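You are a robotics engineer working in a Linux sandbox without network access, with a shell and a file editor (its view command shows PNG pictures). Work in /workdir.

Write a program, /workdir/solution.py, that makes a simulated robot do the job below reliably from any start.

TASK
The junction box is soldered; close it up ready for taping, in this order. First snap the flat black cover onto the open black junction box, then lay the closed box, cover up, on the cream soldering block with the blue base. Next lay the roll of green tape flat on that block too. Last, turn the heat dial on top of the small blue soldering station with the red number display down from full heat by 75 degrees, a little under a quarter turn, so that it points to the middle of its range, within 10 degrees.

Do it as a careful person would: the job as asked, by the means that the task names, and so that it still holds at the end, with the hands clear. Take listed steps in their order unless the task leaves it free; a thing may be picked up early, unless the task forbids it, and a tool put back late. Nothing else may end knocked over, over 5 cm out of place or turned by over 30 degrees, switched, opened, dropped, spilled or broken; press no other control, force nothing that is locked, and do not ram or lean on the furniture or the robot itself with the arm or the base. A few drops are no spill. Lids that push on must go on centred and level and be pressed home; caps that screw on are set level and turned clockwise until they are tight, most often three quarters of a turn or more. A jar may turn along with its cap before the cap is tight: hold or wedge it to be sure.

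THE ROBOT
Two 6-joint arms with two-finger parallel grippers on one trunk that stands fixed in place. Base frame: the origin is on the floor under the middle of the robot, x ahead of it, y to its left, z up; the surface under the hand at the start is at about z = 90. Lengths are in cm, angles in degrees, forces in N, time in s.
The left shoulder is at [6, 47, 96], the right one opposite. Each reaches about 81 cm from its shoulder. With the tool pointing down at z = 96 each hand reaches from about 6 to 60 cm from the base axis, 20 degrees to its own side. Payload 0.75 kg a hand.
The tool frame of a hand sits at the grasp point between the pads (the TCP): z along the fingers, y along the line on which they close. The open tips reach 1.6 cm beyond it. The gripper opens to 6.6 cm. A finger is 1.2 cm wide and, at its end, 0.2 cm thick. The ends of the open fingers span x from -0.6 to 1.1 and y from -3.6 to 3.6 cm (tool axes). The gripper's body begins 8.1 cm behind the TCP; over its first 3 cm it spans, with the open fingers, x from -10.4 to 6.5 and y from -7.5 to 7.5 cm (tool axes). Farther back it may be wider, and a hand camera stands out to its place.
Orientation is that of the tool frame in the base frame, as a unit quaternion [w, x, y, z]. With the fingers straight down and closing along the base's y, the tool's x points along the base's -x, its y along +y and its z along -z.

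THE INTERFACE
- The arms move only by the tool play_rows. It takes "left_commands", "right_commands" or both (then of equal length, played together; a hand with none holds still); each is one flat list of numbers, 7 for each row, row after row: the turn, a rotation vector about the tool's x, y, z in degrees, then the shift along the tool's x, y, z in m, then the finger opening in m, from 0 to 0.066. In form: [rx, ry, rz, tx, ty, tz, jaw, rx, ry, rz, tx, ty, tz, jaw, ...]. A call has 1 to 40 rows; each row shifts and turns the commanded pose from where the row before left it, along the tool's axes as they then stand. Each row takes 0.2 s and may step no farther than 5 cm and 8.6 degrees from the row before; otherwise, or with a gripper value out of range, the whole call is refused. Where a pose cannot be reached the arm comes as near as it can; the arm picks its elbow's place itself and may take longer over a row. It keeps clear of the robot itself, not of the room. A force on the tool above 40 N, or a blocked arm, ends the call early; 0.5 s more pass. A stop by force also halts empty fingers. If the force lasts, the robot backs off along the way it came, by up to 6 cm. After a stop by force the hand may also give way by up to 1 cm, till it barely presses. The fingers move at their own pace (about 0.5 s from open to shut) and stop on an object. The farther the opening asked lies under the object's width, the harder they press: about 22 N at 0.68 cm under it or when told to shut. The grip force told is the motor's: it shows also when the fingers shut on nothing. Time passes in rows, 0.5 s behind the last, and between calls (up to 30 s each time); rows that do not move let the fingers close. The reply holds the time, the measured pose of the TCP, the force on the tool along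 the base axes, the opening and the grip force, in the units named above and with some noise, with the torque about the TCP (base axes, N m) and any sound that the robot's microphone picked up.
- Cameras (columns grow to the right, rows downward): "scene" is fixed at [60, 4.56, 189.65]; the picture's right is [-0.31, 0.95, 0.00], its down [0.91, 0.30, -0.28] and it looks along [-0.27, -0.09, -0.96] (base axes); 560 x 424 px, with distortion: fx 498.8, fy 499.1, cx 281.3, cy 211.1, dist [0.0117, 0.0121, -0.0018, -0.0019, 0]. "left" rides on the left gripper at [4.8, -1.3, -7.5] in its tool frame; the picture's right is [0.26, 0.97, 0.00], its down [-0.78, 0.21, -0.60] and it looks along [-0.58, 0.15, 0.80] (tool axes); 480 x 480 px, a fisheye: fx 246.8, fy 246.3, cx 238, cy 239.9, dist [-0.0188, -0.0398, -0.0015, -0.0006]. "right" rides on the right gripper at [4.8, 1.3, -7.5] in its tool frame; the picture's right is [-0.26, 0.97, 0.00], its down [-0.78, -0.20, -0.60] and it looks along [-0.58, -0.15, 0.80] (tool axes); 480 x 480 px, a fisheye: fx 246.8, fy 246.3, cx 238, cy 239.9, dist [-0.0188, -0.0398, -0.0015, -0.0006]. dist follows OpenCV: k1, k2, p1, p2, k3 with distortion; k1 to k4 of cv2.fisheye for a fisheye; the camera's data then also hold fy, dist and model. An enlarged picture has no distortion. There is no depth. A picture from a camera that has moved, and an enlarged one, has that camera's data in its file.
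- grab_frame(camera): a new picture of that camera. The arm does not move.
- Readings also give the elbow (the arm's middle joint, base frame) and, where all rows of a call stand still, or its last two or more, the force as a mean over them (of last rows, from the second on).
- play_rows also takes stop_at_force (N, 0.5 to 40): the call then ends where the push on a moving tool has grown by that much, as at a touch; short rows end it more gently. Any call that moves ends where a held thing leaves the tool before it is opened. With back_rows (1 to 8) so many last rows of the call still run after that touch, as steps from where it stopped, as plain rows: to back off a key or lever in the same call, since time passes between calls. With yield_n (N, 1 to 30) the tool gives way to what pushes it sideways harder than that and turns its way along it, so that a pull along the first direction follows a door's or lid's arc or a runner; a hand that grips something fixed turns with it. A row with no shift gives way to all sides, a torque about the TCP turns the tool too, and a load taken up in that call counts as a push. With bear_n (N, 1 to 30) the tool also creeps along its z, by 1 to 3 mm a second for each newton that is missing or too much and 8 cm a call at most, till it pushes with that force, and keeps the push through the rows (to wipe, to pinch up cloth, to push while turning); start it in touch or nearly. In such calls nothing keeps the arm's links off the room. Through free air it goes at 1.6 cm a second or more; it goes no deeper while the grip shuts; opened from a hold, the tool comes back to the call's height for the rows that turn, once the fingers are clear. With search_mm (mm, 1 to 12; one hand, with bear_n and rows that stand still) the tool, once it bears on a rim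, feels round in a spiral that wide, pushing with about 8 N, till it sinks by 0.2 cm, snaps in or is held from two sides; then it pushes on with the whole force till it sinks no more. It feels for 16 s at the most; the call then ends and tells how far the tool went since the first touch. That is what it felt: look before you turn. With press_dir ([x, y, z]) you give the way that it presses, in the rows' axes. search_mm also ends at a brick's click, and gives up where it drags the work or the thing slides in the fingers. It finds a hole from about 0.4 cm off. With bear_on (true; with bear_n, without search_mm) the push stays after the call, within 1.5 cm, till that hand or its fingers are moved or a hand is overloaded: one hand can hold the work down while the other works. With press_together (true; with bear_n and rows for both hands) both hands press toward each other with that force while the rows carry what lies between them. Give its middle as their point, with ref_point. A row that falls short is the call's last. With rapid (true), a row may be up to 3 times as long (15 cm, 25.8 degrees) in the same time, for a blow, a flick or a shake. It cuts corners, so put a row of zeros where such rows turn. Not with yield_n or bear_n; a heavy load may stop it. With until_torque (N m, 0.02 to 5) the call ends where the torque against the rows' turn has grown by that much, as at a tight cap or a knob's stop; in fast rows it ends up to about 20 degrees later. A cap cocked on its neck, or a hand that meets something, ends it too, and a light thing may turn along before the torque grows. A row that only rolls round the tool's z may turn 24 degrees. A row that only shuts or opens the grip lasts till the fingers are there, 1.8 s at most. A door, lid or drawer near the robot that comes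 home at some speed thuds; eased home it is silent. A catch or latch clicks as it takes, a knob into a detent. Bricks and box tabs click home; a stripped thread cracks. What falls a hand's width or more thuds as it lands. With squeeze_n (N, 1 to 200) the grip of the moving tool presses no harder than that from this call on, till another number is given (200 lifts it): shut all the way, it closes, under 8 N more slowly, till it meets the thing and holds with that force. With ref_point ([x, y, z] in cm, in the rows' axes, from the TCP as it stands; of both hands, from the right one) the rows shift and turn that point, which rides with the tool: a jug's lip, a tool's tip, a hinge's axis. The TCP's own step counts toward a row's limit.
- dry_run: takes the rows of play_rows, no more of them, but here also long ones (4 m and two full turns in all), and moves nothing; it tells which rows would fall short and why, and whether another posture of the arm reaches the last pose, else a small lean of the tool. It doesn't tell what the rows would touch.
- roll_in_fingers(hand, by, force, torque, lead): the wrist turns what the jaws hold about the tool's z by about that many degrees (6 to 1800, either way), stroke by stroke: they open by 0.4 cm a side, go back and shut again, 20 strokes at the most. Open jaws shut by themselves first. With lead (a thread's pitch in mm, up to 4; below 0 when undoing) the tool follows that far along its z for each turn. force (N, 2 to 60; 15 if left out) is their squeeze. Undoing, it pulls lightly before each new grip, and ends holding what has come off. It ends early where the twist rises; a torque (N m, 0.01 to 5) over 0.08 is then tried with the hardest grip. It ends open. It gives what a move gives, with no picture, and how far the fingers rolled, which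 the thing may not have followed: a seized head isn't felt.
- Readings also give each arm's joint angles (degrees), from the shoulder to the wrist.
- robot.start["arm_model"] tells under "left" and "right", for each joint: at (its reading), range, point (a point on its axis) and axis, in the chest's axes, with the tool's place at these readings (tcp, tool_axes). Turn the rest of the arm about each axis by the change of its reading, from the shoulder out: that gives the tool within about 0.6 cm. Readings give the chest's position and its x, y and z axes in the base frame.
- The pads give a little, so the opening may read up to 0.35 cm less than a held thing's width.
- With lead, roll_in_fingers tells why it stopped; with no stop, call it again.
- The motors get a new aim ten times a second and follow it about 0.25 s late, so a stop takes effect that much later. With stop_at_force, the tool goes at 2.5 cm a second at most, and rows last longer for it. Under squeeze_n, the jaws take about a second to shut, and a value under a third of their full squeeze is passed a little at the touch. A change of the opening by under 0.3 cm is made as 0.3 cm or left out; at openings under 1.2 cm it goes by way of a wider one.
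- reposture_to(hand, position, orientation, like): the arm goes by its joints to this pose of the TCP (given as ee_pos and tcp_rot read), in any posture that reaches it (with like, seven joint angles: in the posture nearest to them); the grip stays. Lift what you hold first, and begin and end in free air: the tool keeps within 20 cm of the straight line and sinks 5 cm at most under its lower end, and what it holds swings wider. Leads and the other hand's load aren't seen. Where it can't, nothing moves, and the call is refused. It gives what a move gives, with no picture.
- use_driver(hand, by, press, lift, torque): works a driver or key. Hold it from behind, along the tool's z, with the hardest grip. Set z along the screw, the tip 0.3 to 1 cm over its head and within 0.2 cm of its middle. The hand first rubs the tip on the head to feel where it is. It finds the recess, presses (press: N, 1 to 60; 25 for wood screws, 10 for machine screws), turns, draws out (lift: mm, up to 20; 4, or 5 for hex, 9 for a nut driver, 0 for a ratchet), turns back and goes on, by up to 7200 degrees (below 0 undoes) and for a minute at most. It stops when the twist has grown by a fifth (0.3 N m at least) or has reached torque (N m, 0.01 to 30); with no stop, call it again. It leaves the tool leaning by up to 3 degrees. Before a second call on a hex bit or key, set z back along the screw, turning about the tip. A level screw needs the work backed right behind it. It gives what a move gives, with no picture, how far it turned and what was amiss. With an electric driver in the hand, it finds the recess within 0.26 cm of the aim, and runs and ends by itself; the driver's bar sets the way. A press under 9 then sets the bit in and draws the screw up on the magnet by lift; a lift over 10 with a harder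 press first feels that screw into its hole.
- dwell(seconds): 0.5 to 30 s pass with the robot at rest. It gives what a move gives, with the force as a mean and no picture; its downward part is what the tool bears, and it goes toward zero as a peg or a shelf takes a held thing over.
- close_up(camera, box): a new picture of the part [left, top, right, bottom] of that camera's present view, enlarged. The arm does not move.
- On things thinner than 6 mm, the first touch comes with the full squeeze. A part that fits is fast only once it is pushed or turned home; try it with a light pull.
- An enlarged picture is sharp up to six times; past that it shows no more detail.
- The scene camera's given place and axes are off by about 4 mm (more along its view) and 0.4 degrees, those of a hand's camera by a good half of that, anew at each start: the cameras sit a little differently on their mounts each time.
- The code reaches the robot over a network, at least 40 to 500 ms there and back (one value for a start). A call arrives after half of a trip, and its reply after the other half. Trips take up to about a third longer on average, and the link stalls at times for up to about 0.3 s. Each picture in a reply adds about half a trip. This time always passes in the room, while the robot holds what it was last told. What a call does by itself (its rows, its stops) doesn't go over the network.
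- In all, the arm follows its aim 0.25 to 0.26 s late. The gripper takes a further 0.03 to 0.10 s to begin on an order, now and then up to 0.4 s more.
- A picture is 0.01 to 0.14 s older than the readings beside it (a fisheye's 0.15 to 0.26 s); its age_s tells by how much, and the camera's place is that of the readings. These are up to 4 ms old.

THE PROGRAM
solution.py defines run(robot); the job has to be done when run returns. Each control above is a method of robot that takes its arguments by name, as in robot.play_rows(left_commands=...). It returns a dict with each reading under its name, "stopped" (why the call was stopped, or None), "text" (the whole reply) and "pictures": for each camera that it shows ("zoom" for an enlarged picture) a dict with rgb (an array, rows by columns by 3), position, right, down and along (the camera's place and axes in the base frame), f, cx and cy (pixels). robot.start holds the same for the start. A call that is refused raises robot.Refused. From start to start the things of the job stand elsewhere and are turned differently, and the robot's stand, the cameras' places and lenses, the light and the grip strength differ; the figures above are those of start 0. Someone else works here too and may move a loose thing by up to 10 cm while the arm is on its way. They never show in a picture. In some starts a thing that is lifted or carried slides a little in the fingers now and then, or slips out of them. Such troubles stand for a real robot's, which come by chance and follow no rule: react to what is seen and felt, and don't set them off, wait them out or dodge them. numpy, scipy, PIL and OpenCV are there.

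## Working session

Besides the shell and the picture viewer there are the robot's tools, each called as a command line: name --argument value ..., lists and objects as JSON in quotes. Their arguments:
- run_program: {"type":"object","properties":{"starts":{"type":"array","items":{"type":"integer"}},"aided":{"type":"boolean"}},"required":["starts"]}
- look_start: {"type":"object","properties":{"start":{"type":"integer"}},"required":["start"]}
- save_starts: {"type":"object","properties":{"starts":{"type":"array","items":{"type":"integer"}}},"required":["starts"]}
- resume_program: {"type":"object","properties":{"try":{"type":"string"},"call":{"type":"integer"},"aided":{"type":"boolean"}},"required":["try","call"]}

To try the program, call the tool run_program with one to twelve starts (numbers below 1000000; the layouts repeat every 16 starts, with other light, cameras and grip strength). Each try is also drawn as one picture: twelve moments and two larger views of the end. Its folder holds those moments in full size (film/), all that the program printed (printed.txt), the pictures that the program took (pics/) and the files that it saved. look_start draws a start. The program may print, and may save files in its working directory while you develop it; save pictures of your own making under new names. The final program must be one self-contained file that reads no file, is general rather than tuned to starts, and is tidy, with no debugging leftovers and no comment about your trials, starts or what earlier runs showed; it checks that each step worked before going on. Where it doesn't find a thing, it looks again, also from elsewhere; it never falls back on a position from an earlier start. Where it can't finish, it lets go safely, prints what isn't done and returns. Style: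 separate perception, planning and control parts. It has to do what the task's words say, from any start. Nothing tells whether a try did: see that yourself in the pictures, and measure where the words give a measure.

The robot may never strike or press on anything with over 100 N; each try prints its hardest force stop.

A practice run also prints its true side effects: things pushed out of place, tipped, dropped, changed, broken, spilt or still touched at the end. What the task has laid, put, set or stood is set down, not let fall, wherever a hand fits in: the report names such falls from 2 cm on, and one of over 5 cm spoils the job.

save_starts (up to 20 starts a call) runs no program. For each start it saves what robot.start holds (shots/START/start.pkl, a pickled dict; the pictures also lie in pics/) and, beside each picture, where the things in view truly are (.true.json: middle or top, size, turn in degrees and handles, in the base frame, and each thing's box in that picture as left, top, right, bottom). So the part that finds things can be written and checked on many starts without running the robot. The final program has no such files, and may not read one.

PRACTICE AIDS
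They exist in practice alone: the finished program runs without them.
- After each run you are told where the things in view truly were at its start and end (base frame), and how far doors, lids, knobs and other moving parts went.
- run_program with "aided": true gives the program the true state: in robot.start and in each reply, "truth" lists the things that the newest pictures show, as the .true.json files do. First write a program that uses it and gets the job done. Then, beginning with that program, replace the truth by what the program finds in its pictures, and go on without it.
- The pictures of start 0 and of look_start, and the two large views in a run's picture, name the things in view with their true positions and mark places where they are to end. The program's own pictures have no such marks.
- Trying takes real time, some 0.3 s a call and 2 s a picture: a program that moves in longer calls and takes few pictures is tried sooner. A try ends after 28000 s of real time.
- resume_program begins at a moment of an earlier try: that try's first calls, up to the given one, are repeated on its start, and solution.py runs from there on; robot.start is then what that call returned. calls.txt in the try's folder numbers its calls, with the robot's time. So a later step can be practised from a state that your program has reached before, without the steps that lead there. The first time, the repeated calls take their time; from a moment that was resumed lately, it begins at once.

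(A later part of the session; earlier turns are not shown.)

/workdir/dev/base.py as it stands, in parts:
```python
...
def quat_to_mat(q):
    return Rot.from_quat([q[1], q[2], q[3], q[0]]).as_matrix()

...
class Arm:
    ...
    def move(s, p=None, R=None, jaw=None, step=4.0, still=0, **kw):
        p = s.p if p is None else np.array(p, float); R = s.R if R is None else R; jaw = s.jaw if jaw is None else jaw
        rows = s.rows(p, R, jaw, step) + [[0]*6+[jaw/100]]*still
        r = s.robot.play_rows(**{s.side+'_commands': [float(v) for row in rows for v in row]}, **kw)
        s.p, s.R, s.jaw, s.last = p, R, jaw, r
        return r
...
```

run_program --starts '[0]' --aided true

```text
start 0: the program ran to its end; ended at 7 s after 11 calls; force stops 0; side effects: none; picture: runs/002_start0/film.png
truly, at the start (base frame, cm): middle junction box middle [39.9, 0.6, 90.8], turned -167.0 degrees; soldering block top [57.5, 14.7, 92.0], turned -91.0 degrees; insulating tape middle [43.8, 25.3, 90.9], turned 168.0 degrees; soldering heat dial middle [68.0, -15.0, 98.5], turned to 75.0 degrees (shut -75.0, open 75.0); flux dish middle [32.0, 20.0, 91.4], turned -90.0 degrees; middle junction box lid middle [32.0, 4.0, 90.3], turned -90.0 degrees; soldering iron middle [48.8, -8.3, 95.0], turned -90.0 degrees; soldering iron cord middle [40.1, -17.2, 90.8]; soldering iron stand middle [50.8, -8.5, 93.6], turned -90.0 degrees; soldering block middle [57.5, 14.7, 91.0], turned -91.0 degrees; soldering tip cleaner middle [54.5, -1.5, 92.1], turned -90.0 degrees; test button middle [60.5, 37.5, 105.6], slid to -0.0 (shut 0.0, open 0.5); grey bench drawer middle [40.2, 15.0, 73.9], slid to 0.0 (shut 0.0, open 36.0)
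truly, at the end (base frame, cm): middle junction box middle [39.9, 0.6, 90.8], turned -167.0 degrees; soldering block top [57.5, 14.7, 92.0], turned -91.0 degrees; insulating tape middle [43.8, 25.3, 90.9], turned 168.0 degrees; soldering heat dial middle [68.0, -15.0, 98.5], turned to 75.0 degrees (shut -75.0, open 75.0); middle junction box lid middle [32.0, 4.0, 90.3], turned -90.0 degrees; soldering iron middle [48.8, -8.3, 95.0], turned -90.0 degrees; flux dish middle [32.0, 20.0, 91.4], turned -90.0 degrees; soldering iron cord middle [40.1, -17.2, 90.8]; soldering iron stand middle [50.8, -8.5, 93.6], turned -90.0 degrees; soldering tip cleaner middle [54.5, -1.5, 92.1], turned -90.0 degrees; soldering block middle [57.5, 14.7, 91.0], turned -91.0 degrees; grey bench drawer middle [40.2, 15.0, 73.9], slid to 0.0 (shut 0.0, open 36.0); test button middle [60.5, 37.5, 105.6], slid to -0.0 (shut 0.0, open 0.5); soldering station middle [71.5, -15.0, 95.1], turned -90.0 degrees
truly, parts that move: soldering heat dial turns from -75 (shut) to 75 (open) degrees: 75 at the start, 75 to 75 on the way, 75 at the end; test button slides from 0 (shut) to 5 (open) mm: -0 at the start, -0 to -0 on the way, -0 at the end; grey bench drawer slides from 0 (shut) to 360 (open) mm: 0 at the start, 0 to 0 on the way, 0 at the end
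cy': 239.6, 'age_s': 0.238, 'rgb': (480, 480, 3)}
{'stopped': None, 'text': 'right hand would fall short: row 1 (row 1: the arm is stretched; short by 43.7 cm and 0.0 degrees; no clear posture reaches the last pose from here)', 'right hand would fall short': 'row 1 (row 1: the arm is stretched; short by 43.7 cm and 0.0 degrees; no clear posture reaches the last pose from here)', 'truth': [{'name': 'middle junction box', 'centre': [39.9, 0.6, 90.8], 'size': [8.5, 3.6, 1.7], 'yaw': -167.0, 'tilt': 0, 'foot_top_z': [90.0, 91.7]}, {'name': 'soldering block', 'top': [57.5, 14.7, 92.0], 'size': [20.0, 12.0], 'yaw': -91.0}, {'name': 'insulating tape', 'centre': [43.8, 25.3, 90.9], 'size': [6.2, 6.2, 1.9], 'yaw': 168.0, 'tilt': 0, 'foot_top_z': [90.0, 91.9]}, {'name': 'soldering heat dial', 'centre': [68.0, -15.0, 98.5], 'handles': [[68.0, -15.0, 99.1]], 'moves': 'turns', 'axis': [0.0, 0.0, -1.0], 'pivot': [68.0, -15.0, 97.5], 'now': 75.0, 'shut_open': [-75.0, 75.0]}, {'name': 'middle junction box lid', 'centre': [32.0, 4.0, 90.3], 'size': [7.3, 3.9, 0.7], 'yaw': -90.0, 'tilt': 0, 'foot_top_z': [90.0, 90.7]}, {'name': 'soldering iron', 'centre': [48.8, -8.3, 95.0], 'size': [2.2, 21.5, 2.2], 'yaw': -90.0, 'tilt': 13, 'foot_top_z': [93.7, 96.3]}, {'name': 'flux dish', 'centre': [32.0, 20.0, 91.4], 'size': [7.0, 6.8, 2.8], 'yaw': -90.0, 'tilt': 0, 'foot_top_z': [90.0, 92.8]}, {'name': 'soldering iron cord', 'centre': [40.1, -17.2, 90.8], 'corners': [[63.9, -19.0, 92.0], [63.6, -18.6, 91.8], [26.0, -10.6, 90.2], [26.8, -19.6, 90.2]], 'top_z': 95.3}, {'name': 'soldering iron stand', 'centre': [50.8, -8.5, 93.6], 'size': [6.0, 21.5, 7.2], 'yaw': -90.0, 'tilt': 0, 'foot_top_z': [90.0, 97.2]}, {'name': 'soldering tip cleaner', 'centre': [54.5, -1.5, 92.1], 'size': [5.2, 5.2, 4.2], 'yaw':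 -90.0, 'tilt': 0, 'foot_top_z': [90.0, 94.2]}, {'name': 'soldering block', 'centre': [57.5, 14.7, 91.0], 'size': [23.0, 15.0, 2.0], 'yaw': -91.0, 'tilt': 0, 'foot_top_z': [90.0, 92.0]}, {'name': 'grey bench drawer', 'centre': [40.2, 15.0, 73.9], 'handles': [[21.6, 15.0, 76.5]], 'moves': 'slides', 'axis': [-1.0, 0.0, 0.0], 'now': 0.0, 'shut_open': [0.0, 36.0]}, {'name': 'test button', 'centre': [60.5, 37.5, 105.6], 'handles': [[60.5, 37.5, 106.2]], 'moves': 'slides', 'axis': [0.0, 0.0, -1.0], 'now': -0.0, 'shut_open': [0.0, 0.5]}, {'name': 'soldering station', 'centre': [71.5, -15.0, 95.1], 'size': [14.0, 15.0, 10.3], 'yaw': -90.0, 'tilt': 0, 'foot_top_z': [90.0, 100.3]}], 'pictures': {}}
```

```bash
cd /workdir; ls -R runs/002_start0 | head -60; cat runs/002_start0/calls.txt | cut -c1-200; head -c 6000 runs/002_start0/printed.txt
```

```text
runs/002_start0:
calls.txt
film
film.png
log.pkl
pics
printed.txt
solution.py

runs/002_start0/film:
00_0s.png
01_0s.png
02_0s.png
03_6s.png
04_6s.png
05_6s.png
06_6s.png
07_6s.png
08_6s.png
09_7s.png
10_7s.png
11_7s.png

runs/002_start0/pics:
000_left.json
000_left.png
000_right.json
000_right.png
000_scene.json
000_scene.png
001_zoom.json
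001_zoom.png
002_zoom.json
002_zoom.png
003_zoom.json
003_zoom.png
004_zoom.json
004_zoom.png
006_right.json
006_right.png
010_right.json
010_right.png
011_zoom.json
011_zoom.png
1 0.2 s close_up
2 0.5 s close_up
3 0.9 s close_up
4 1.3 s close_up
5 3.0 s play_rows
6 3.3 s grab_frame
7 4.6 s play_rows
8 6.3 s dwell
9 6.5 s grab_frame
10 6.9 s close_up
11 7.2 s dry_run
5.25 times; it has an f, cx and cy of its own
dict_keys(['stopped', 'text', '5.25 times; it has an f, cx and cy of its own', 'truth', 'pictures'])
{'position': array([ 60.  ,   4.56, 189.65]), 'right': array([-0.3132,  0.9497,  0.    ]), 'down': array([ 0.9117,  0.3007, -0.28  ]), 'along': array([-0.2659, -0.0877, -0.96  ]), 'f': 2619.8, 'cx': 914.8, 'cy': -597.2, 'age_s': 0.035, 'rgb': (420, 560, 3)}
clock: 3.0
left_ee_pos: [31.64, 16.06, 109.62]
left_tcp_rot: [-0.004, 0.0, 1.0, 0.006]
left_force: [1.2, -0.4, 1.7]
left_moment: [-0.02, 0.08, -0.01]
left_finger_gap: 6.6
left_grasp_force: 0.1
left_joint angles: [50.4, 9.6, 0.0, 70.8, 0.0, 100.3, 50.3]
left_elbow: [12.92, 38.58, 124.6]
right_ee_pos: [35.57, -1.94, 102.99]
right_tcp_rot: [-0.005, -0.072, 0.997, -0.006]
right_force: [1.8, 3.5, 2.8]
right_moment: [-0.45, 0.13, -0.08]
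right_finger_gap: 6.6
right_grasp_force: 0.1
right_joint angles: [56.7, 50.4, 0.0, 15.2, 0.0, 115.4, 48.4]
right_elbow: [20.8, -24.5, 110.5]
right hand out of reach, approached as far as the arm can: row 4 (row 4: the arm is stretched; short by 2.6 cm and 2.0 degrees)
right joints allow a turn about the tool's z of: [120.0, -220.0]
chest position: [-0.01, 0.01, 95.99]
chest axes: [[1.0, 0.0, 0.0], [0.0, 1.0, 0.0], [0.0, 0.0, 1.0]]
dict_keys(['stopped', 'text', 'clock', 'left_ee_pos', 'left_tcp_rot', 'left_force', 'left_moment', 'left_finger_gap', 'left_grasp_force', 'left_joint angles', 'left_elbow', 'right_ee_pos', 'right_tcp_rot', 'right_force', 'right_moment', 'right_finger_gap', 'right_grasp_force', 'right_joint angles', 'right_elbow', 'right hand out of reach, approached as far as the arm can', "right joints allow a turn about the tool's z of", 'chest position', 'chest axes', 'truth', 'pictures']) dict_keys([])
cmd [ 39.9   0.6 100. ]
taken
dict_keys(['stopped', 'text', 'taken', 'truth', 'pictures']) dict_keys(['right'])
[39.9  0.6 96. ] [35.74 -1.73 98.51]
clock: 6.3
left_ee_pos: [31.64, 16.06, 109.61]
left_tcp_rot: [-0.004, 0.0, 1.0, 0.006]
left_force: [1.1, -1.1, 1.0]
left_mean force: [0.52, -0.71, 0.78]
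left_moment: [-0.03, 0.05, 0.02]
left_finger_gap: 6.6
left_grasp_force: 0.0
left_joint angles: [50.4, 9.6, 0.0, 70.9, 0.0, 100.3, 50.3]
left_elbow: [12.92, 38.58, 124.6]
right_ee_pos: [35.65, -1.92, 99.74]
right_tcp_rot: [0.001, -0.075, 0.997, 0.002]
right_force: [-11.1, -16.4, -4.9]
right_mean force: [-13.76, -20.01, -7.32]
right_moment: [0.11, -0.16, -0.04]
right_finger_gap: 6.6
right_grasp_force: 0.1
right_joint angles: [56.7, 41.5, 0.0, 38.5, 0.0, 99.8, 48.1]
right_elbow: [19.4, -26.71, 114.51]
chest position: [-0.01, 0.01, 95.99]
chest axes: [[1.0, 0.0, 0.0], [0.0, 1.0, 0.0], [0.0, 0.0, 1.0]]
{'position': array([ 30.7 ,  -1.33, 107.31]), 'right': array([0.1104, 0.9939, 0.0043]), 'down': array([ 0.7966, -0.0911,  0.5977]), 'along': array([ 0.5944, -0.0626, -0.8018]), 'f': 399.3, 'cx': 234.8, 'cy': 239.6, 'age_s': 0.238, 'rgb': (480, 480, 3)}
{'stopped': None, 'text': 'right hand would fall short: row 1 (row 1: the arm is stretched; short by 43.7 cm and 0.0 degrees; no clear posture reaches the last pose from here)', 'right hand would fall short': 'row 1 (row 1: the arm is stretched; short by 43.7 cm and 0.0 degrees; no clear posture reaches the last pose from here)', 'truth': [{'name': 'middle junction box', 'centre': [39.9, 0.6, 90.8], 'size': [8.5, 3.6, 1.7], 'yaw': -167.0, 'tilt': 0, 'foot_top_z': [90.0, 91.7]}, {'name': 'soldering block', 'top': [57.5, 14.7, 92.0], 'size': [20.0, 12.0], 'yaw': -91.0}, {'name': 'insulating tape', 'centre': [43.8, 25.3, 90.9], 'size': [6.2, 6.2, 1.9], 'yaw': 168.0, 'tilt': 0, 'foot_top_z': [90.0, 91.9]}, {'name': 'soldering heat dial', 'centre': [68.0, -15.0, 98.5], 'handles': [[68.0, -15.0, 99.1]], 'moves': 'turns', 'axis': [0.0, 0.0, -1.0], 'pivot': [68.0, -15.0, 97.5], 'now': 75.0, 'shut_open': [-75.0, 75.0]}, {'name': 'middle junction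 box lid', 'centre': [32.0, 4.0, 90.3], 'size': [7.3, 3.9, 0.7], 'yaw': -90.0, 'tilt': 0, 'foot_top_z': [90.0, 90.7]}, {'name': 'soldering iron', 'centre': [48.8, -8.3, 95.0], 'size': [2.2, 21.5, 2.2], 'yaw': -90.0, 'tilt': 13, 'foot_top_z': [93.7, 96.3]}, {'name': 'flux dish', 'centre': [32.0, 20.0, 91.4], 'size': [7.0, 6.8, 2.8], 'yaw': -90.0, 'tilt': 0, 'foot_top_z': [90.0, 92.8]}, {'name': 'soldering iron cord', 'centre': [40.1, -17.2, 90.8], 'corners': [[63.9, -19.0, 92.0], [63.6, -18.6, 91.8], [26.0, -10.6, 90.2], [26.8, -19.6, 90.2]], 'top_z': 95.3}, {'name': 'soldering iron stand', 'centre': [50.8, -8.5, 93.6], 'size': [6.0, 21.5, 7.2], 'yaw': -90.0, 'tilt': 0, 'foot_top_z': [90.0, 97.2]}, {'name': 'soldering tip cleaner', 'centre': [54.5, -1.5, 92.1], 'size': [5.2, 5.2, 4.2], 'yaw': -90.0, 'tilt': 0, 'foot_top_z': [90.0, 94.2]}, {'name': 'soldering block', 'centre': [57.5, 14.7, 91.0], 'size': [23.0, 15.0, 2.0], 'yaw': -91.0, 'tilt': 0, 'foot_top_z': [90.0, 92.0]}, {'name': 'grey bench drawer', 'centre': [40.2, 15.0, 73.9], 'handles': [[21.6, 15.0, 76.5]], 'moves': 'slides', 'axis': [-1.0, 0.0, 0.0], 'now': 0.0, 'shut_open': [0.0, 36.0]}, {'name': 'test button', 'centre': [60.5, 37.5, 105.6], 'handles': [[60.5, 37.5, 106.2]], 'moves': 'slides', 'axis': [0.0, 0.0, -1.0], 'now': -0.0, 'shut_open': [0.0, 0.5]}, {'name': 'soldering station', 'centre': [71.5, -15.0, 95.1], 'size': [14.0, 15.0, 10.3], 'yaw': -90.0, 'tilt': 0, 'foot_top_z': [90.0, 100.3]}], 'pictures': {}}
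```

View /workdir/runs/002_start0/film.png

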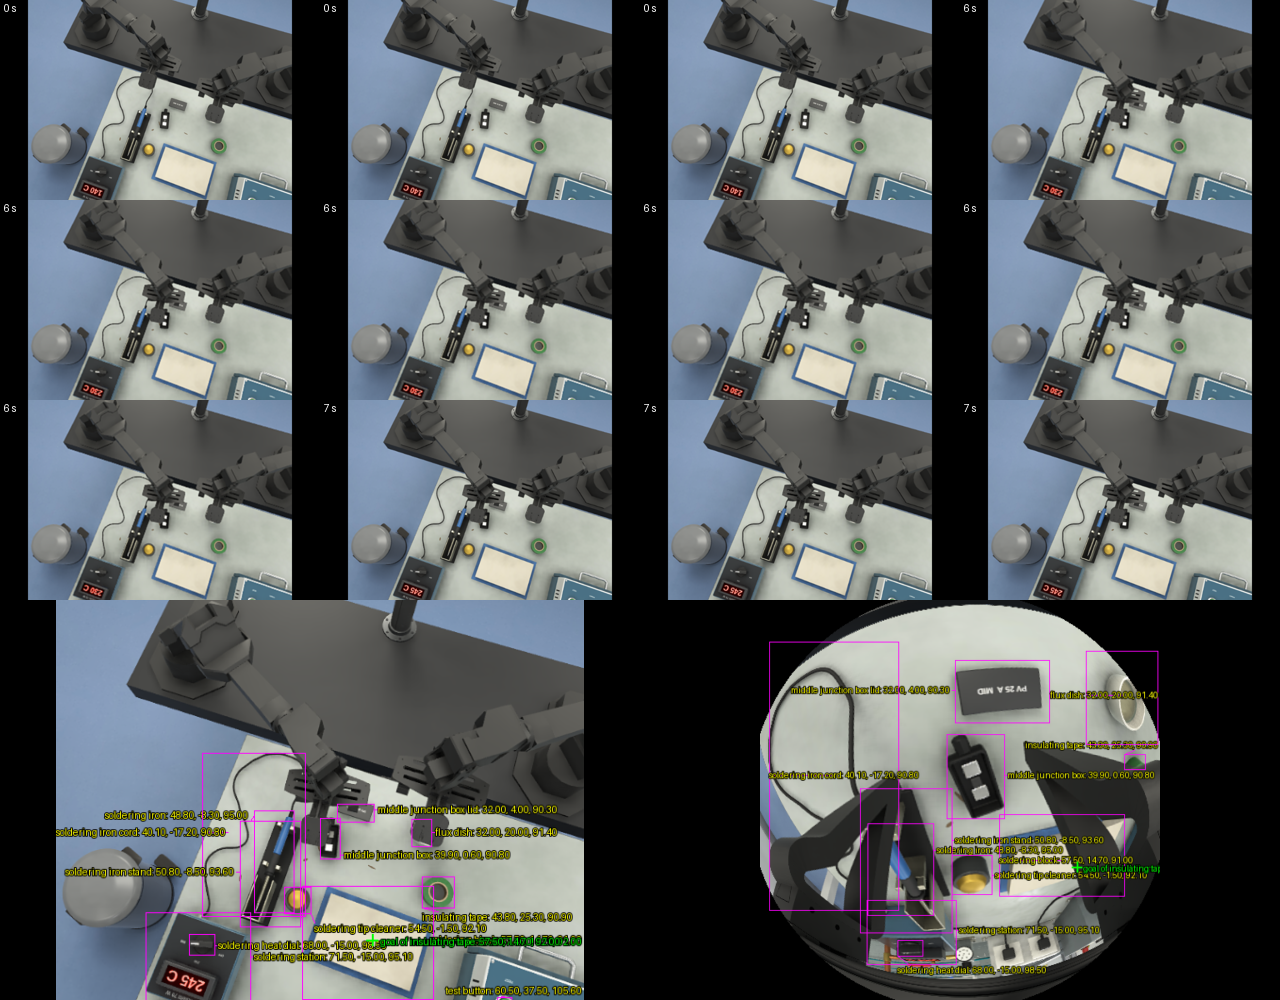

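```bash
cd /workdir; python3 -c "
import cv2,numpy as np
p='runs/002_start0/pics/'
a=[cv2.imread(p+f'00{i}_zoom.png') for i in (1,2,3,4)]
b=[cv2.resize(cv2.imread(p+f),(420,420)) for f in ('010_right.png','011_zoom.png')]
im=np.vstack([np.hstack([a[0],a[1],b[0]]),np.hstack([a[2],a[3],b[1]])])
im=(255*(im/255.)**0.6).astype(np.uint8)
cv2.imwrite('view/a.png',im)
"
python3 -c "
import pickle
L=pickle.load(open('/workdir/runs/002_start0/log.pkl','rb'))
print(L[6]['text'])"
```

```text
clock: 4.6
left_ee_pos: [31.64, 16.06, 109.61]
left_tcp_rot: [-0.004, 0.0, 1.0, 0.006]
left_force: [-0.1, -1.0, 0.0]
left_moment: [-0.03, 0.04, -0.05]
left_finger_gap: 6.6
left_grasp_force: 0.0
left_joint angles: [50.4, 9.6, 0.0, 70.9, 0.0, 100.3, 50.3]
left_elbow: [12.92, 38.58, 124.6]
right_ee_pos: [35.74, -1.73, 98.51]
right_tcp_rot: [-0.005, -0.074, 0.997, -0.007]
right_force: [13.2, 21.2, 4.5]
right_moment: [-0.16, -0.06, -0.01]
right_finger_gap: 6.6
right_grasp_force: 0.0
right_joint angles: [56.7, 43.2, 0.0, 37.8, 0.0, 100.0, 48.1]
right_elbow: [19.69, -26.19, 113.8]
right joints allow a turn about the tool's z of: [120.0, -220.0]
chest position: [-0.01, 0.01, 95.99]
chest axes: [[1.0, 0.0, 0.0], [0.0, 1.0, 0.0], [0.0, 0.0, 1.0]]
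```

View /workdir/view/a.png

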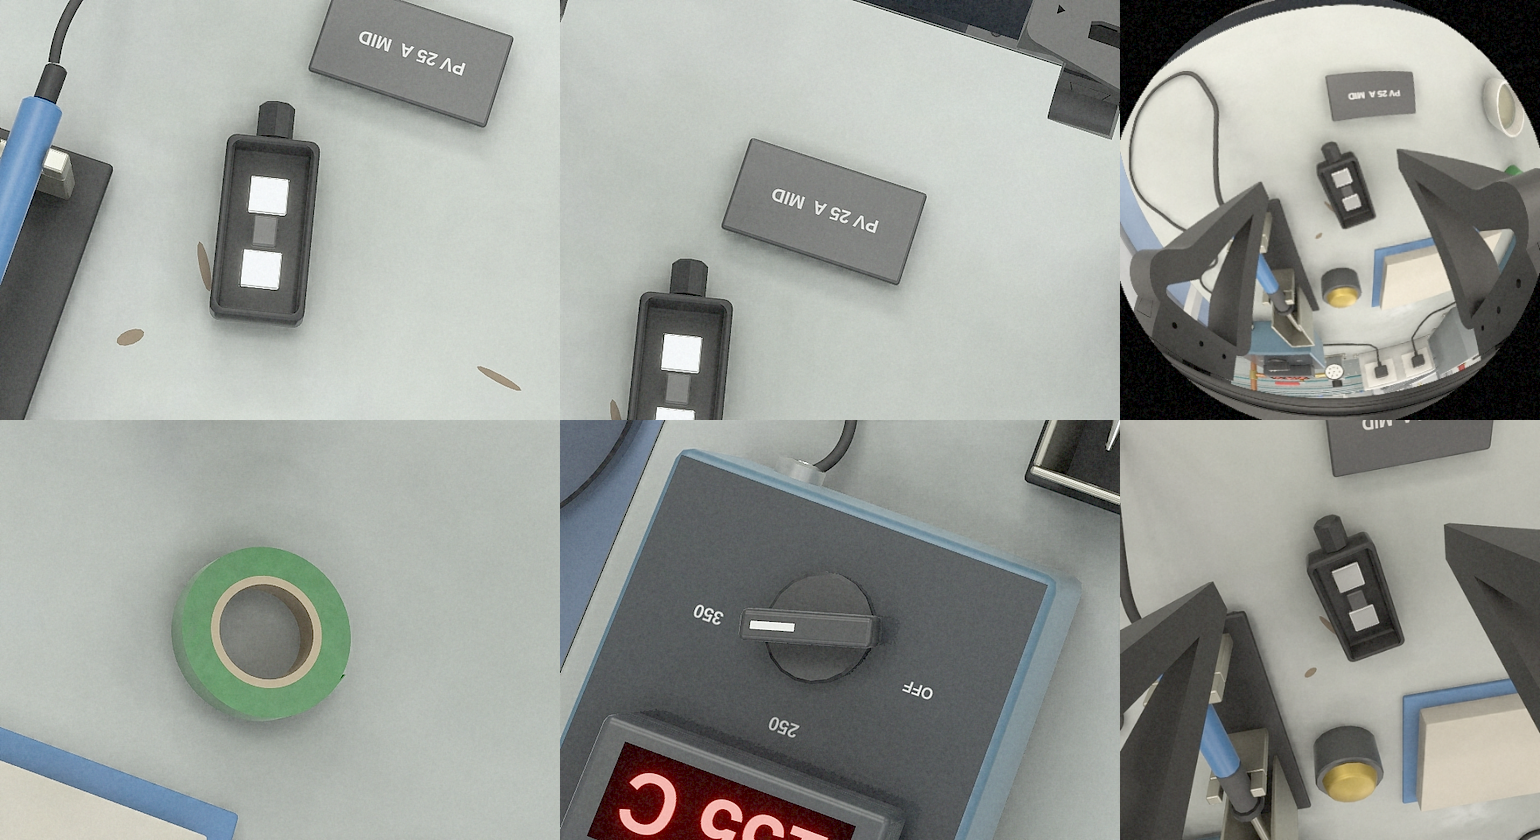

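```bash
cd /workdir; cat >> dev/base.py <<'EOF'

def pose(heading, lean):
    """Tool leaning by `lean` from straight down toward the heading; closes level, across the heading."""
    return Rot.from_euler('ZY', [heading, -lean], degrees=True).as_matrix() @ np.diag([-1., 1., -1.])

class Rec:
    def __init__(s, robot):
        s._r = robot; s.start = robot.start; s.Refused = robot.Refused; s.log = [('start', {}, robot.start)]
    def __getattr__(s, name):
        f = getattr(s._r, name)
        def g(**kw):
            r = f(**kw); s.log.append((name, kw, r)); return r
        return g
    def note(s, **kw): s.log[-1][2].update(kw)
    def save(s): pickle.dump(s.log, open('log.pkl', 'wb'))
EOF
cat > dev/e2.py <<'EOF'
def run(robot):
    robot = Rec(robot)
    try: go(robot)
    finally: robot.save()
def go(robot):
    a = Arm(robot, 'left'); b = Arm(robot, 'right')
    def mv(*x, **k):
        a.move(*x, **k); robot.note(cmd_p=a.p.copy(), cmd_R=a.R.copy())
    b.move([25, -35, 115])
    mv([38, 4, 99], pose(-70, 25), step=1.5)
    for i in range(6):
        robot.dwell(seconds=0.5 if i < 4 else 3); robot.note(cmd_p=a.p.copy(), cmd_R=a.R.copy())
    for ax in range(3):
        for sg in (1, -1):
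            for i in range(10):
                d = np.zeros(3); d[ax] = sg*0.2
                mv(a.p + d)
    for i in range(3):
        robot.dwell(seconds=2); robot.note(cmd_p=a.p.copy(), cmd_R=a.R.copy())
EOF
cat dev/base.py dev/e2.py > solution.py
```

```text
(no output)
```

run_program --starts '[0]' --aided true

```text
start 0: the program ran to its end; ended at 83 s after 71 calls; force stops 0; side effects: none; picture: runs/003_start0/film.png
truly, at the start (base frame, cm): middle junction box middle [39.9, 0.6, 90.8], turned -167.0 degrees; soldering block top [57.5, 14.7, 92.0], turned -91.0 degrees; insulating tape middle [43.8, 25.3, 90.9], turned 168.0 degrees; soldering heat dial middle [68.0, -15.0, 98.5], turned to 75.0 degrees (shut -75.0, open 75.0); flux dish middle [32.0, 20.0, 91.4], turned -90.0 degrees; middle junction box lid middle [32.0, 4.0, 90.3], turned -90.0 degrees; soldering iron middle [48.8, -8.3, 95.0], turned -90.0 degrees; soldering iron cord middle [40.1, -17.2, 90.8]; soldering iron stand middle [50.8, -8.5, 93.6], turned -90.0 degrees; soldering block middle [57.5, 14.7, 91.0], turned -91.0 degrees; soldering tip cleaner middle [54.5, -1.5, 92.1], turned -90.0 degrees; test button middle [60.5, 37.5, 105.6], slid to -0.0 (shut 0.0, open 0.5); grey bench drawer middle [40.2, 15.0, 73.9], slid to 0.0 (shut 0.0, open 36.0)
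truly, at the end (base frame, cm): middle junction box middle [39.9, 0.6, 90.8], turned -167.0 degrees; soldering block top [57.5, 14.7, 92.0], turned -91.0 degrees; insulating tape middle [43.8, 25.3, 90.9], turned 168.0 degrees; soldering heat dial middle [68.0, -15.0, 98.5], turned to 75.0 degrees (shut -75.0, open 75.0); middle junction box lid middle [32.0, 4.0, 90.3], turned -90.0 degrees; soldering iron middle [48.8, -8.3, 95.0], turned -90.0 degrees; soldering tip cleaner middle [54.5, -1.5, 92.1], turned -90.0 degrees; flux dish middle [32.0, 20.0, 91.4], turned -90.0 degrees; soldering iron stand middle [50.8, -8.5, 93.6], turned -90.0 degrees; soldering iron cord middle [40.1, -17.2, 90.8]; soldering block middle [57.5, 14.7, 91.0], turned -91.0 degrees; grey bench drawer middle [40.2, 15.0, 73.9], slid to 0.0 (shut 0.0, open 36.0); soldering station middle [71.5, -15.0, 95.1], turned -90.0 degrees; test button middle [60.5, 37.5, 105.6], slid to -0.0 (shut 0.0, open 0.5)
truly, parts that move: soldering heat dial turns from -75 (shut) to 75 (open) degrees: 75 at the start, 75 to 75 on the way, 75 at the end; test button slides from 0 (shut) to 5 (open) mm: -0 at the start, -0 to -0 on the way, -0 at the end; grey bench drawer slides from 0 (shut) to 360 (open) mm: 0 at the start, 0 to 0 on the way, 0 at the end
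```

```bash
cd /workdir; cat > dev/kin.py <<'EOF'
import numpy as np
from scipy.spatial.transform import Rotation as Rot
LIVE=[0,1,3,4,5,6]
class Chain:
    def __init__(s, start, side):
        m=start['arm_model'][side]; o=np.array([0,0,96.0])
        s.at=np.array(m['at'])[LIVE]; s.pt=np.array(m['point'])[LIVE]+o
        s.ax=np.array(m['axis'])[LIVE]; s.ax/=np.linalg.norm(s.ax,axis=1)[:,None]
        s.tcp=np.array(m['tcp'])+o; s.R=Rot.from_matrix(np.array(m['tool_axes']).T).as_matrix()
    def fk(s,q,full=False):
        R=np.eye(3); t=np.zeros(3); P=[];A=[]
        for i in range(6):
            P.append(R@s.pt[i]+t); A.append(R@s.ax[i])
            Ri=Rot.from_rotvec(s.ax[i]*np.radians(q[i]-s.at[i])).as_matrix()
            t=R@(s.pt[i]-Ri@s.pt[i])+t; R=R@Ri
        p=R@s.tcp+t
        if full: return p,R@s.R,np.array(P),np.array(A)
        return p,R@s.R
    def ik(s,p,R,q):
        q=np.array(q,float)
        for _ in range(30):
            p0,R0,P,A=s.fk(q,True)
            J=np.vstack([np.cross(A,p0-P).T,A.T*20])
            e=np.r_[p-p0,20*Rot.from_matrix(R@R0.T).as_rotvec()]
            dq=np.linalg.solve(J.T@J+1e-3*np.eye(6),J.T@e)
            q+=np.clip(np.degrees(dq),-20,20)
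            if np.abs(e).max()<1e-5: break
        return q
EOF
cat > dev/a2.py <<'EOF'
import sys,pickle; sys.path.insert(0,'dev')
from base import *; from kin import *
np.set_printoptions(precision=2,suppress=True,linewidth=200)
L=pickle.load(open(sys.argv[1]+'/log.pkl','rb'))
c=Chain(L[0][2],'left')
print(c.R, quat_to_mat(L[0][2]['left_tcp_rot'])*100, c.R*100)
for n,kw,r in L:
    if 'cmd_p' not in r: continue
    q=np.array(r['left_joint angles'])[LIVE]
    qc=c.ik(r['cmd_p'],r['cmd_R'],q)
    print(n[:2],r['clock'],r['cmd_p'],np.array(r['left_ee_pos']),'dq',q-qc,r['left_force'])
print(c.fk(q)[0], q)
EOF
python3 dev/a2.py runs/003_start0
```

```text
[[-1.    0.   -0.01]
 [ 0.    1.    0.01]
 [ 0.01  0.01 -1.  ]] [[-100.      0.     -0.8 ]
 [  -0.     99.99    1.2 ]
 [   0.8     1.2   -99.99]] [[-100.      0.06   -0.72]
 [   0.05  100.      0.99]
 [   0.72    0.99  -99.99]]
pl 5.4 [38.  4. 99.] [37.65  4.14 99.25] dq [ 0.4  -0.52  0.23 -0.64  0.58  0.64] [-11.8, 11.9, -3.7]
dw 6.7 [38.  4. 99.] [37.73  4.08 99.18] dq [ 0.3  -0.42  0.23 -0.54  0.38  0.54] [-10.6, 10.9, -1.5]
dw 7.9 [38.  4. 99.] [37.77  4.   99.25] dq [ 0.2  -0.42  0.13 -0.04  0.28  0.24] [-5.1, 5.4, 0.6]
dw 9.2 [38.  4. 99.] [37.8   3.99 99.26] dq [ 0.1  -0.32  0.13  0.06  0.18  0.14] [-3.9, 4.4, 1.6]
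dw 10.4 [38.  4. 99.] [37.81  3.99 99.25] dq [ 0.1  -0.32  0.13  0.06  0.18  0.14] [-3.5, 4.8, 0.3]
dw 14.2 [38.  4. 99.] [37.83  3.99 99.22] dq [ 0.1  -0.32  0.13  0.06  0.18  0.14] [-3.9, 4.4, 1.2]
dw 17.9 [38.  4. 99.] [37.85  3.98 99.19] dq [ 0.1  -0.22  0.03  0.16  0.18  0.14] [-3.2, 2.7, 0.9]
pl 18.8 [38.2  4.  99. ] [38.    3.96 99.33] dq [ 0.19 -0.47  0.22  0.08  0.11  0.14] [-12.1, 12.1, -4.2]
pl 19.8 [38.4  4.  99. ] [38.25  3.98 99.28] dq [ 0.08 -0.43  0.22  0.11 -0.06  0.03] [-12.1, 13.4, -4.8]
pl 20.7 [38.6  4.  99. ] [38.42  3.98 99.37] dq [ 0.18 -0.39  0.02  0.04  0.17  0.12] [-13.3, 13.3, -4.7]
pl 21.7 [38.8  4.  99. ] [38.65  4.   99.28] dq [ 0.16 -0.35  0.13  0.07  0.09  0.11] [-11.9, 12.7, -4.2]
pl 22.6 [39.  4. 99.] [38.75  4.04 99.36] dq [ 0.15 -0.62  0.34 -0.    0.11  0.2 ] [-11.6, 12.9, -4.0]
pl 23.6 [39.2  4.  99. ] [39.01  4.   99.5 ] dq [ 0.14 -0.48 -0.05  0.03  0.34  0.18] [-12.9, 13.4, -4.8]
pl 24.5 [39.4  4.  99. ] [39.16  3.97 99.42] dq [ 0.23 -0.45  0.07 -0.04  0.25  0.26] [-12.4, 13.0, -4.2]
pl 25.5 [39.6  4.  99. ] [39.42  4.01 99.31] dq [ 0.11 -0.42  0.19 -0.    0.07  0.14] [-12.4, 13.5, -4.7]
pl 26.4 [39.8  4.  99. ] [39.69  4.06 99.25] dq [-0.   -0.39  0.12  0.03  0.09  0.12] [-12.9, 13.6, -4.0]
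pl 27.3 [40.  4. 99.] [39.95  3.94 99.27] dq [ 0.08 -0.16 -0.15  0.07  0.2   0.09] [-12.8, 13.0, -4.8]
pl 28.3 [39.8  4.  99. ] [39.97  3.93 99.27] dq [-0.1   0.11 -0.68  0.13  0.39 -0.08] [-2.0, 2.2, 1.1]
pl 29.2 [39.6  4.  99. ] [39.95  3.92 99.26] dq [-0.29  0.38 -1.01  0.2   0.57 -0.26] [3.6, -2.9, 3.4]
pl 30.3 [39.4  4.  99. ] [39.74  3.94 98.99] dq [-0.37  0.65 -1.03  0.26  0.65 -0.34] [7.5, -6.1, 4.1]
pl 31.3 [39.2  4.  99. ] [39.54  3.98 98.62] dq [-0.36  0.92 -0.85  0.33  0.54 -0.42] [9.1, -8.0, 4.4]
pl 32.2 [39.  4. 99.] [39.34  4.   98.29] dq [-0.45  1.18 -0.66  0.4   0.41 -0.4 ] [10.7, -10.8, 3.4]
pl 33.1 [38.8  4.  99. ] [39.08  3.96 98.04] dq [-0.34  1.45 -0.57  0.37  0.39 -0.29] [12.2, -13.1, 2.3]
pl 34.1 [38.6  4.  99. ] [38.89  3.99 97.84] dq [-0.32  1.61 -0.58  0.34  0.47 -0.38] [13.0, -13.9, 2.2]
pl 35.0 [38.4  4.  99. ] [38.65  4.03 97.68] dq [-0.32  1.67 -0.38  0.31  0.34 -0.37] [14.3, -14.4, 1.8]
pl 36.0 [38.2  4.  99. ] [38.39  3.95 97.67] dq [-0.21  1.63 -0.38  0.28  0.31 -0.26] [14.1, -15.2, 1.3]
pl 36.9 [38.  4. 99.] [38.24  3.95 97.67] dq [-0.3   1.78 -0.47  0.36  0.38 -0.36] [14.5, -16.0, 1.0]
pl 37.9 [38.   4.2 99. ] [38.15  4.06 97.66] dq [-0.14  1.89 -0.64  0.26  0.41 -0.14] [13.6, -16.3, 0.9]
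pl 38.8 [38.   4.4 99. ] [38.12  4.12 97.74] dq [ 0.02  1.89 -0.81  0.17  0.45 -0.02] [12.4, -15.9, 0.1]
pl 39.8 [38.   4.6 99. ] [38.11  4.34 97.75] dq [ 0.09  1.89 -0.97  0.08  0.58  0.01] [13.1, -16.6, 2.2]
pl 40.7 [38.   4.8 99. ] [38.14  4.54 97.66] dq [ 0.05  1.99 -0.83  0.08  0.5   0.03] [13.3, -16.3, 1.4]
pl 41.7 [38.  5. 99.] [38.05  4.74 97.71] dq [ 0.12  1.89 -0.78  0.09  0.43  0.15] [12.9, -15.9, 1.7]
pl 42.7 [38.   5.2 99. ] [38.09  4.98 97.71] dq [ 0.08  1.89 -0.73  0.1   0.55  0.08] [12.6, -15.6, 1.1]
pl 43.6 [38.   5.4 99. ] [38.13  5.14 97.65] dq [ 0.05  1.98 -0.78  0.1   0.47  0.11] [13.0, -16.4, 0.6]
pl 44.6 [38.   5.6 99. ] [38.13  5.41 97.72] dq [-0.08  1.78 -0.62  0.1   0.38 -0.06] [12.6, -15.7, 1.5]
pl 45.5 [38.   5.8 99. ] [38.08  5.61 97.71] dq [-0.01  1.77 -0.56  0.11  0.3  -0.03] [12.9, -15.7, 1.5]
pl 46.5 [38.  6. 99.] [38.15  5.86 97.72] dq [-0.04  1.76 -0.5   0.11  0.31 -0.1 ] [12.6, -14.4, 1.5]
pl 47.4 [38.   5.8 99. ] [38.14  5.87 97.72] dq [-0.21  1.47 -0.06  0.21  0.2  -0.33] [9.8, -11.4, -0.6]
pl 48.4 [38.   5.6 99. ] [38.08  5.79 97.76] dq [-0.28  1.18  0.38  0.3   0.08 -0.36] [-0.9, 3.4, -6.2]
pl 49.3 [38.   5.4 99. ] [38.07  5.59 98.04] dq [-0.35  0.78  0.42  0.3  -0.03 -0.39] [-3.0, 5.5, -6.4]
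pl 50.3 [38.   5.2 99. ] [38.08  5.43 98.31] dq [-0.32  0.49  0.37  0.4  -0.05 -0.32] [-5.0, 6.6, -5.7]
pl 51.2 [38.  5. 99.] [38.06  5.27 98.49] dq [-0.38  0.19  0.52  0.39 -0.07 -0.45] [-5.7, 8.4, -6.3]
pl 52.2 [38.   4.8 99. ] [38.05  5.07 98.77] dq [-0.35 -0.11  0.57  0.38 -0.1  -0.37] [-7.6, 10.8, -5.0]
pl 53.2 [38.   4.6 99. ] [38.03  4.89 99.04] dq [-0.31 -0.41  0.53  0.38 -0.12 -0.39] [-9.1, 12.3, -4.6]
pl 54.2 [38.   4.4 99. ] [38.03  4.67 99.3 ] dq [-0.28 -0.61  0.49  0.37 -0.05 -0.42] [-10.7, 13.3, -3.9]
pl 55.1 [38.   4.2 99. ] [38.    4.39 99.25] dq [-0.24 -0.51  0.36  0.36 -0.09 -0.34] [-10.4, 13.2, -4.3]
pl 56.1 [38.  4. 99.] [38.09  4.21 99.31] dq [-0.3  -0.42  0.23  0.36  0.08 -0.46] [-10.2, 14.5, -4.2]
pl 57.0 [38.   4.  99.2] [38.   4.2 99.3] dq [-0.2  -0.35  0.41  0.29 -0.07 -0.33] [-10.2, 11.8, -5.6]
pl 58.0 [38.   4.  99.4] [38.02  4.17 99.5 ] dq [-0.2  -0.29  0.3   0.33 -0.02 -0.3 ] [-9.0, 13.2, -5.7]
pl 58.9 [38.   4.  99.6] [38.    4.18 99.53] dq [-0.2  -0.23  0.49  0.37 -0.16 -0.37] [-8.1, 9.1, -4.4]
pl 59.8 [38.   4.  99.8] [38.02  4.1  99.82] dq [-0.2  -0.17  0.19  0.41 -0.01 -0.44] [-10.3, 12.1, -5.5]
pl 60.8 [ 38.   4. 100.] [37.99  4.13 99.86] dq [-0.2  -0.11  0.39  0.44 -0.06 -0.41] [-9.4, 10.0, -5.5]
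pl 61.7 [ 38.    4.  100.2] [ 38.02   4.13 100.05] dq [-0.2  -0.06  0.29  0.38 -0.12 -0.37] [-9.6, 11.4, -5.6]
pl 62.6 [ 38.    4.  100.4] [ 37.99   4.12 100.12] dq [-0.2  -0.01  0.4   0.41 -0.17 -0.44] [-9.6, 10.6, -6.7]
pl 63.6 [ 38.    4.  100.6] [ 38.     4.14 100.22] dq [-0.2   0.14  0.51  0.35 -0.12 -0.31] [-7.5, 9.4, -5.2]
pl 64.5 [ 38.    4.  100.8] [ 37.98   4.14 100.43] dq [-0.2   0.19  0.42  0.38 -0.08 -0.38] [-7.1, 8.6, -6.9]
pl 65.5 [ 38.   4. 101.] [ 38.03   4.09 100.69] dq [-0.2   0.23  0.24  0.31 -0.03 -0.15] [-7.2, 9.8, -5.4]
pl 66.4 [ 38.    4.  100.8] [ 38.03   4.08 100.71] dq [-0.2   0.19 -0.08  0.28  0.32 -0.08] [-1.6, 2.6, -0.1]
pl 67.4 [ 38.    4.  100.6] [ 38.09   4.03 100.65] dq [-0.2   0.14 -0.29  0.25  0.28 -0.11] [5.2, -6.2, 5.3]
pl 68.3 [ 38.    4.  100.4] [ 38.13   3.99 100.63] dq [-0.2   0.09 -0.5   0.21  0.33 -0.04] [4.9, -6.1, 5.0]
pl 69.2 [ 38.    4.  100.2] [ 38.12   4.02 100.42] dq [-0.2   0.04 -0.31  0.18  0.28 -0.07] [3.7, -5.2, 5.6]
pl 70.2 [ 38.   4. 100.] [ 38.13   3.98 100.33] dq [-0.2  -0.01 -0.41  0.14  0.24 -0.01] [4.0, -4.7, 5.0]
pl 71.2 [38.   4.  99.8] [ 38.16   4.03 100.14] dq [-0.2  -0.07 -0.41  0.11  0.29  0.06] [3.7, -4.6, 5.9]
pl 72.1 [38.   4.  99.6] [38.12  4.03 99.9 ] dq [-0.2  -0.13 -0.21  0.07  0.14  0.03] [4.1, -4.0, 6.2]
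pl 73.1 [38.   4.  99.4] [38.12  4.03 99.8 ] dq [-0.2  -0.19 -0.4   0.13  0.28  0.1 ] [3.8, -3.6, 6.3]
pl 74.0 [38.   4.  99.2] [38.12  4.02 99.66] dq [-0.2  -0.25 -0.39  0.09  0.33  0.07] [3.3, -3.3, 5.5]
pl 75.0 [38.  4. 99.] [38.09  4.08 99.4 ] dq [-0.1  -0.32 -0.17  0.16  0.18  0.04] [2.5, -2.6, 4.1]
dw 77.7 [38.  4. 99.] [38.04  4.08 99.28] dq [-0.1  -0.32  0.03  0.16  0.18  0.04] [2.4, -1.9, 4.1]
dw 80.4 [38.  4. 99.] [38.01  4.1  99.21] dq [-0.1  -0.32  0.13  0.16  0.08  0.04] [2.4, -2.1, 3.2]
dw 83.1 [38.  4. 99.] [37.99  4.1  99.16] dq [-0.1  -0.22  0.13  0.16  0.08  0.04] [1.3, -0.9, 2.9]
[37.98  4.09 99.12] [ 50.2  20.1  79.3   9.9  57.3 -23.3]
```

```bash
cd /workdir; cat > dev/a2.py <<'EOF'
import sys,pickle; sys.path.insert(0,'dev')
from base import *; from kin import *
np.set_printoptions(precision=2,suppress=True,linewidth=200)
L=pickle.load(open(sys.argv[1]+'/log.pkl','rb'))
c=Chain(L[0][2],'left')
D=[];T=[]
for n,kw,r in L:
    if 'cmd_p' not in r: continue
    q=np.array(r['left_joint angles'])[LIVE]
    qc=c.ik(r['cmd_p'],r['cmd_R'],q)
    p,R,P,A=c.fk(q,True)
    tau=np.cross(A,(p-P)/100)@np.array(r['left_force'])+A@np.array(r['left_moment'])
    D.append(q-qc);T.append(tau)
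D=np.array(D);T=np.array(T)
for j in range(6):
    k=np.polyfit(D[:,j],T[:,j],1); print(j,k,'zero at',-k[1]/k[0],'res',np.std(T[:,j]-np.polyval(k,D[:,j])),'range',T[:,j].min(),T[:,j].max())
for i in range(5,48,1): print(D[i],T[i])
EOF
python3 dev/a2.py runs/003_start0
```

```text
0 [2.31 0.25] zero at -0.10894603934035664 res 0.46882667660418237 range -1.3560365958725304 1.3757151090593316
1 [-0.25  0.42] zero at 1.6704817240491714 res 1.5926190255518071 range -2.808928730758167 3.172628547405443
2 [8.15 1.35] zero at -0.1651721223336068 res 2.2252264263282364 range -5.590029991753685 5.702537812644062
3 [-0.2  -0.01] zero at -0.07034431155724218 res 0.1625551778965872 range -0.44055481634392346 0.2388502045729014
4 [-8.54  2.02] zero at 0.2361627854144093 res 1.9157456521344778 range -3.770041159263675 3.675667705212036
5 [-0.06 -0.01] zero at -0.21145397451641607 res 0.02379955982795804 range -0.07850984492854356 0.058398175120217194
[ 0.1  -0.32  0.13  0.06  0.18  0.14] [ 0.31 -0.59  1.14 -0.05  1.23 -0.03]
[ 0.1  -0.22  0.03  0.16  0.18  0.14] [ 0.51 -0.43  0.79  0.09  0.88  0.02]
[ 0.19 -0.47  0.22  0.08  0.11  0.14] [ 1.28  1.38  5.17 -0.01  3.16 -0.02]
[ 0.08 -0.43  0.22  0.11 -0.06  0.03] [ 0.81  1.66  5.59 -0.24  3.35 -0.04]
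[ 0.18 -0.39  0.02  0.04  0.17  0.12] [ 1.38  1.6   5.7  -0.03  3.52 -0.04]
[ 0.16 -0.35  0.13  0.07  0.09  0.11] [ 0.92  1.4   5.21 -0.16  3.21 -0.04]
[ 0.15 -0.62  0.34 -0.    0.11  0.2 ] [ 0.72  1.28  5.12 -0.24  3.19 -0.06]
[ 0.14 -0.48 -0.05  0.03  0.34  0.18] [ 1.09  1.69  5.68 -0.17  3.52 -0.06]
[ 0.23 -0.45  0.07 -0.04  0.25  0.26] [ 0.98  1.43  5.34 -0.16  3.38 -0.04]
[ 0.11 -0.42  0.19 -0.    0.07  0.14] [ 0.72  1.69  5.59 -0.24  3.45  0.  ]
[-0.   -0.39  0.12  0.03  0.09  0.12] [ 0.9   1.3   5.39 -0.18  3.48 -0.04]
[ 0.08 -0.16 -0.15  0.07  0.2   0.09] [ 1.06  1.73  5.53 -0.16  3.42 -0.05]
[-0.1   0.11 -0.68  0.13  0.39 -0.08] [ 0.1  -0.72  0.23 -0.07  0.44 -0.03]
[-0.29  0.38 -1.01  0.2   0.57 -0.26] [-0.55 -1.66 -2.24  0.   -1.06 -0.01]
[-0.37  0.65 -1.03  0.26  0.65 -0.34] [-1.07 -1.64 -3.35 -0.07 -1.76 -0.02]
[-0.36  0.92 -0.85  0.33  0.54 -0.42] [-1.16 -1.77 -4.07  0.01 -2.26  0.02]
[-0.45  1.18 -0.66  0.4   0.41 -0.4 ] [-0.9  -1.22 -4.49  0.07 -2.78 -0.01]
[-0.34  1.45 -0.57  0.37  0.39 -0.29] [-0.84 -0.56 -4.71  0.11 -3.15  0.01]
[-0.32  1.61 -0.58  0.34  0.47 -0.38] [-0.92 -0.52 -4.96  0.09 -3.36 -0.01]
[-0.32  1.67 -0.38  0.31  0.34 -0.37] [-1.36 -0.3  -5.14 -0.04 -3.56 -0.01]
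[-0.21  1.63 -0.38  0.28  0.31 -0.26] [-1.1  -0.01 -5.08  0.06 -3.61  0.04]
[-0.3   1.78 -0.47  0.36  0.38 -0.36] [-1.    0.16 -5.18  0.09 -3.72  0.02]
[-0.14  1.89 -0.64  0.26  0.41 -0.14] [-0.53  0.22 -5.07  0.18 -3.63  0.  ]
[ 0.02  1.89 -0.81  0.17  0.45 -0.02] [-0.26  0.46 -4.7   0.21 -3.57  0.06]
[ 0.09  1.89 -0.97  0.08  0.58  0.01] [-0.22 -0.5  -5.59  0.21 -3.77 -0.03]
[ 0.05  1.99 -0.83  0.08  0.5   0.03] [-0.36 -0.06 -5.26  0.1  -3.65 -0.04]
[ 0.12  1.89 -0.78  0.09  0.43  0.15] [-0.32 -0.19 -5.23  0.17 -3.55 -0.01]
[ 0.08  1.89 -0.73  0.1   0.55  0.08] [-0.24  0.1  -4.94  0.15 -3.44 -0.03]
[ 0.05  1.98 -0.78  0.1   0.47  0.11] [-0.14  0.35 -5.01  0.24 -3.58 -0.  ]
[-0.08  1.78 -0.62  0.1   0.38 -0.06] [-0.14 -0.11 -5.15  0.19 -3.5  -0.03]
[-0.01  1.77 -0.56  0.11  0.3  -0.03] [-0.3  -0.08 -5.19  0.17 -3.52  0.01]
[-0.04  1.76 -0.5   0.11  0.31 -0.1 ] [-0.5  -0.13 -4.95  0.08 -3.32 -0.04]
[-0.21  1.47 -0.06  0.21  0.2  -0.33] [-0.3   0.87 -3.19  0.05 -2.44 -0.04]
[-0.28  1.18  0.38  0.3   0.08 -0.36] [-0.72  3.17  3.05 -0.4   0.99  0.03]
[-0.35  0.78  0.42  0.3  -0.03 -0.39] [-0.56  2.93  3.56 -0.34  1.28  0.03]
[-0.32  0.49  0.37  0.4  -0.05 -0.32] [-0.1   2.49  3.79 -0.26  1.62  0.02]
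[-0.38  0.19  0.52  0.39 -0.07 -0.45] [-0.32  2.76  4.45 -0.35  2.01 -0.01]
[-0.35 -0.11  0.57  0.38 -0.1  -0.37] [-0.33  1.96  4.66 -0.34  2.45  0.04]
[-0.31 -0.41  0.53  0.38 -0.12 -0.39] [-0.09  1.67  4.99 -0.33  2.84 -0.03]
[-0.28 -0.61  0.49  0.37 -0.05 -0.42] [ 0.26  1.19  5.09 -0.17  3.1   0.01]
[-0.24 -0.51  0.36  0.36 -0.09 -0.34] [ 0.17  1.43  5.18 -0.22  3.09  0.02]
[-0.3  -0.42  0.23  0.36  0.08 -0.46] [-0.33  1.36  5.32 -0.36  3.22  0.03]
[-0.2  -0.35  0.41  0.29 -0.07 -0.33] [ 0.56  2.16  5.36 -0.11  2.98  0.01]
```

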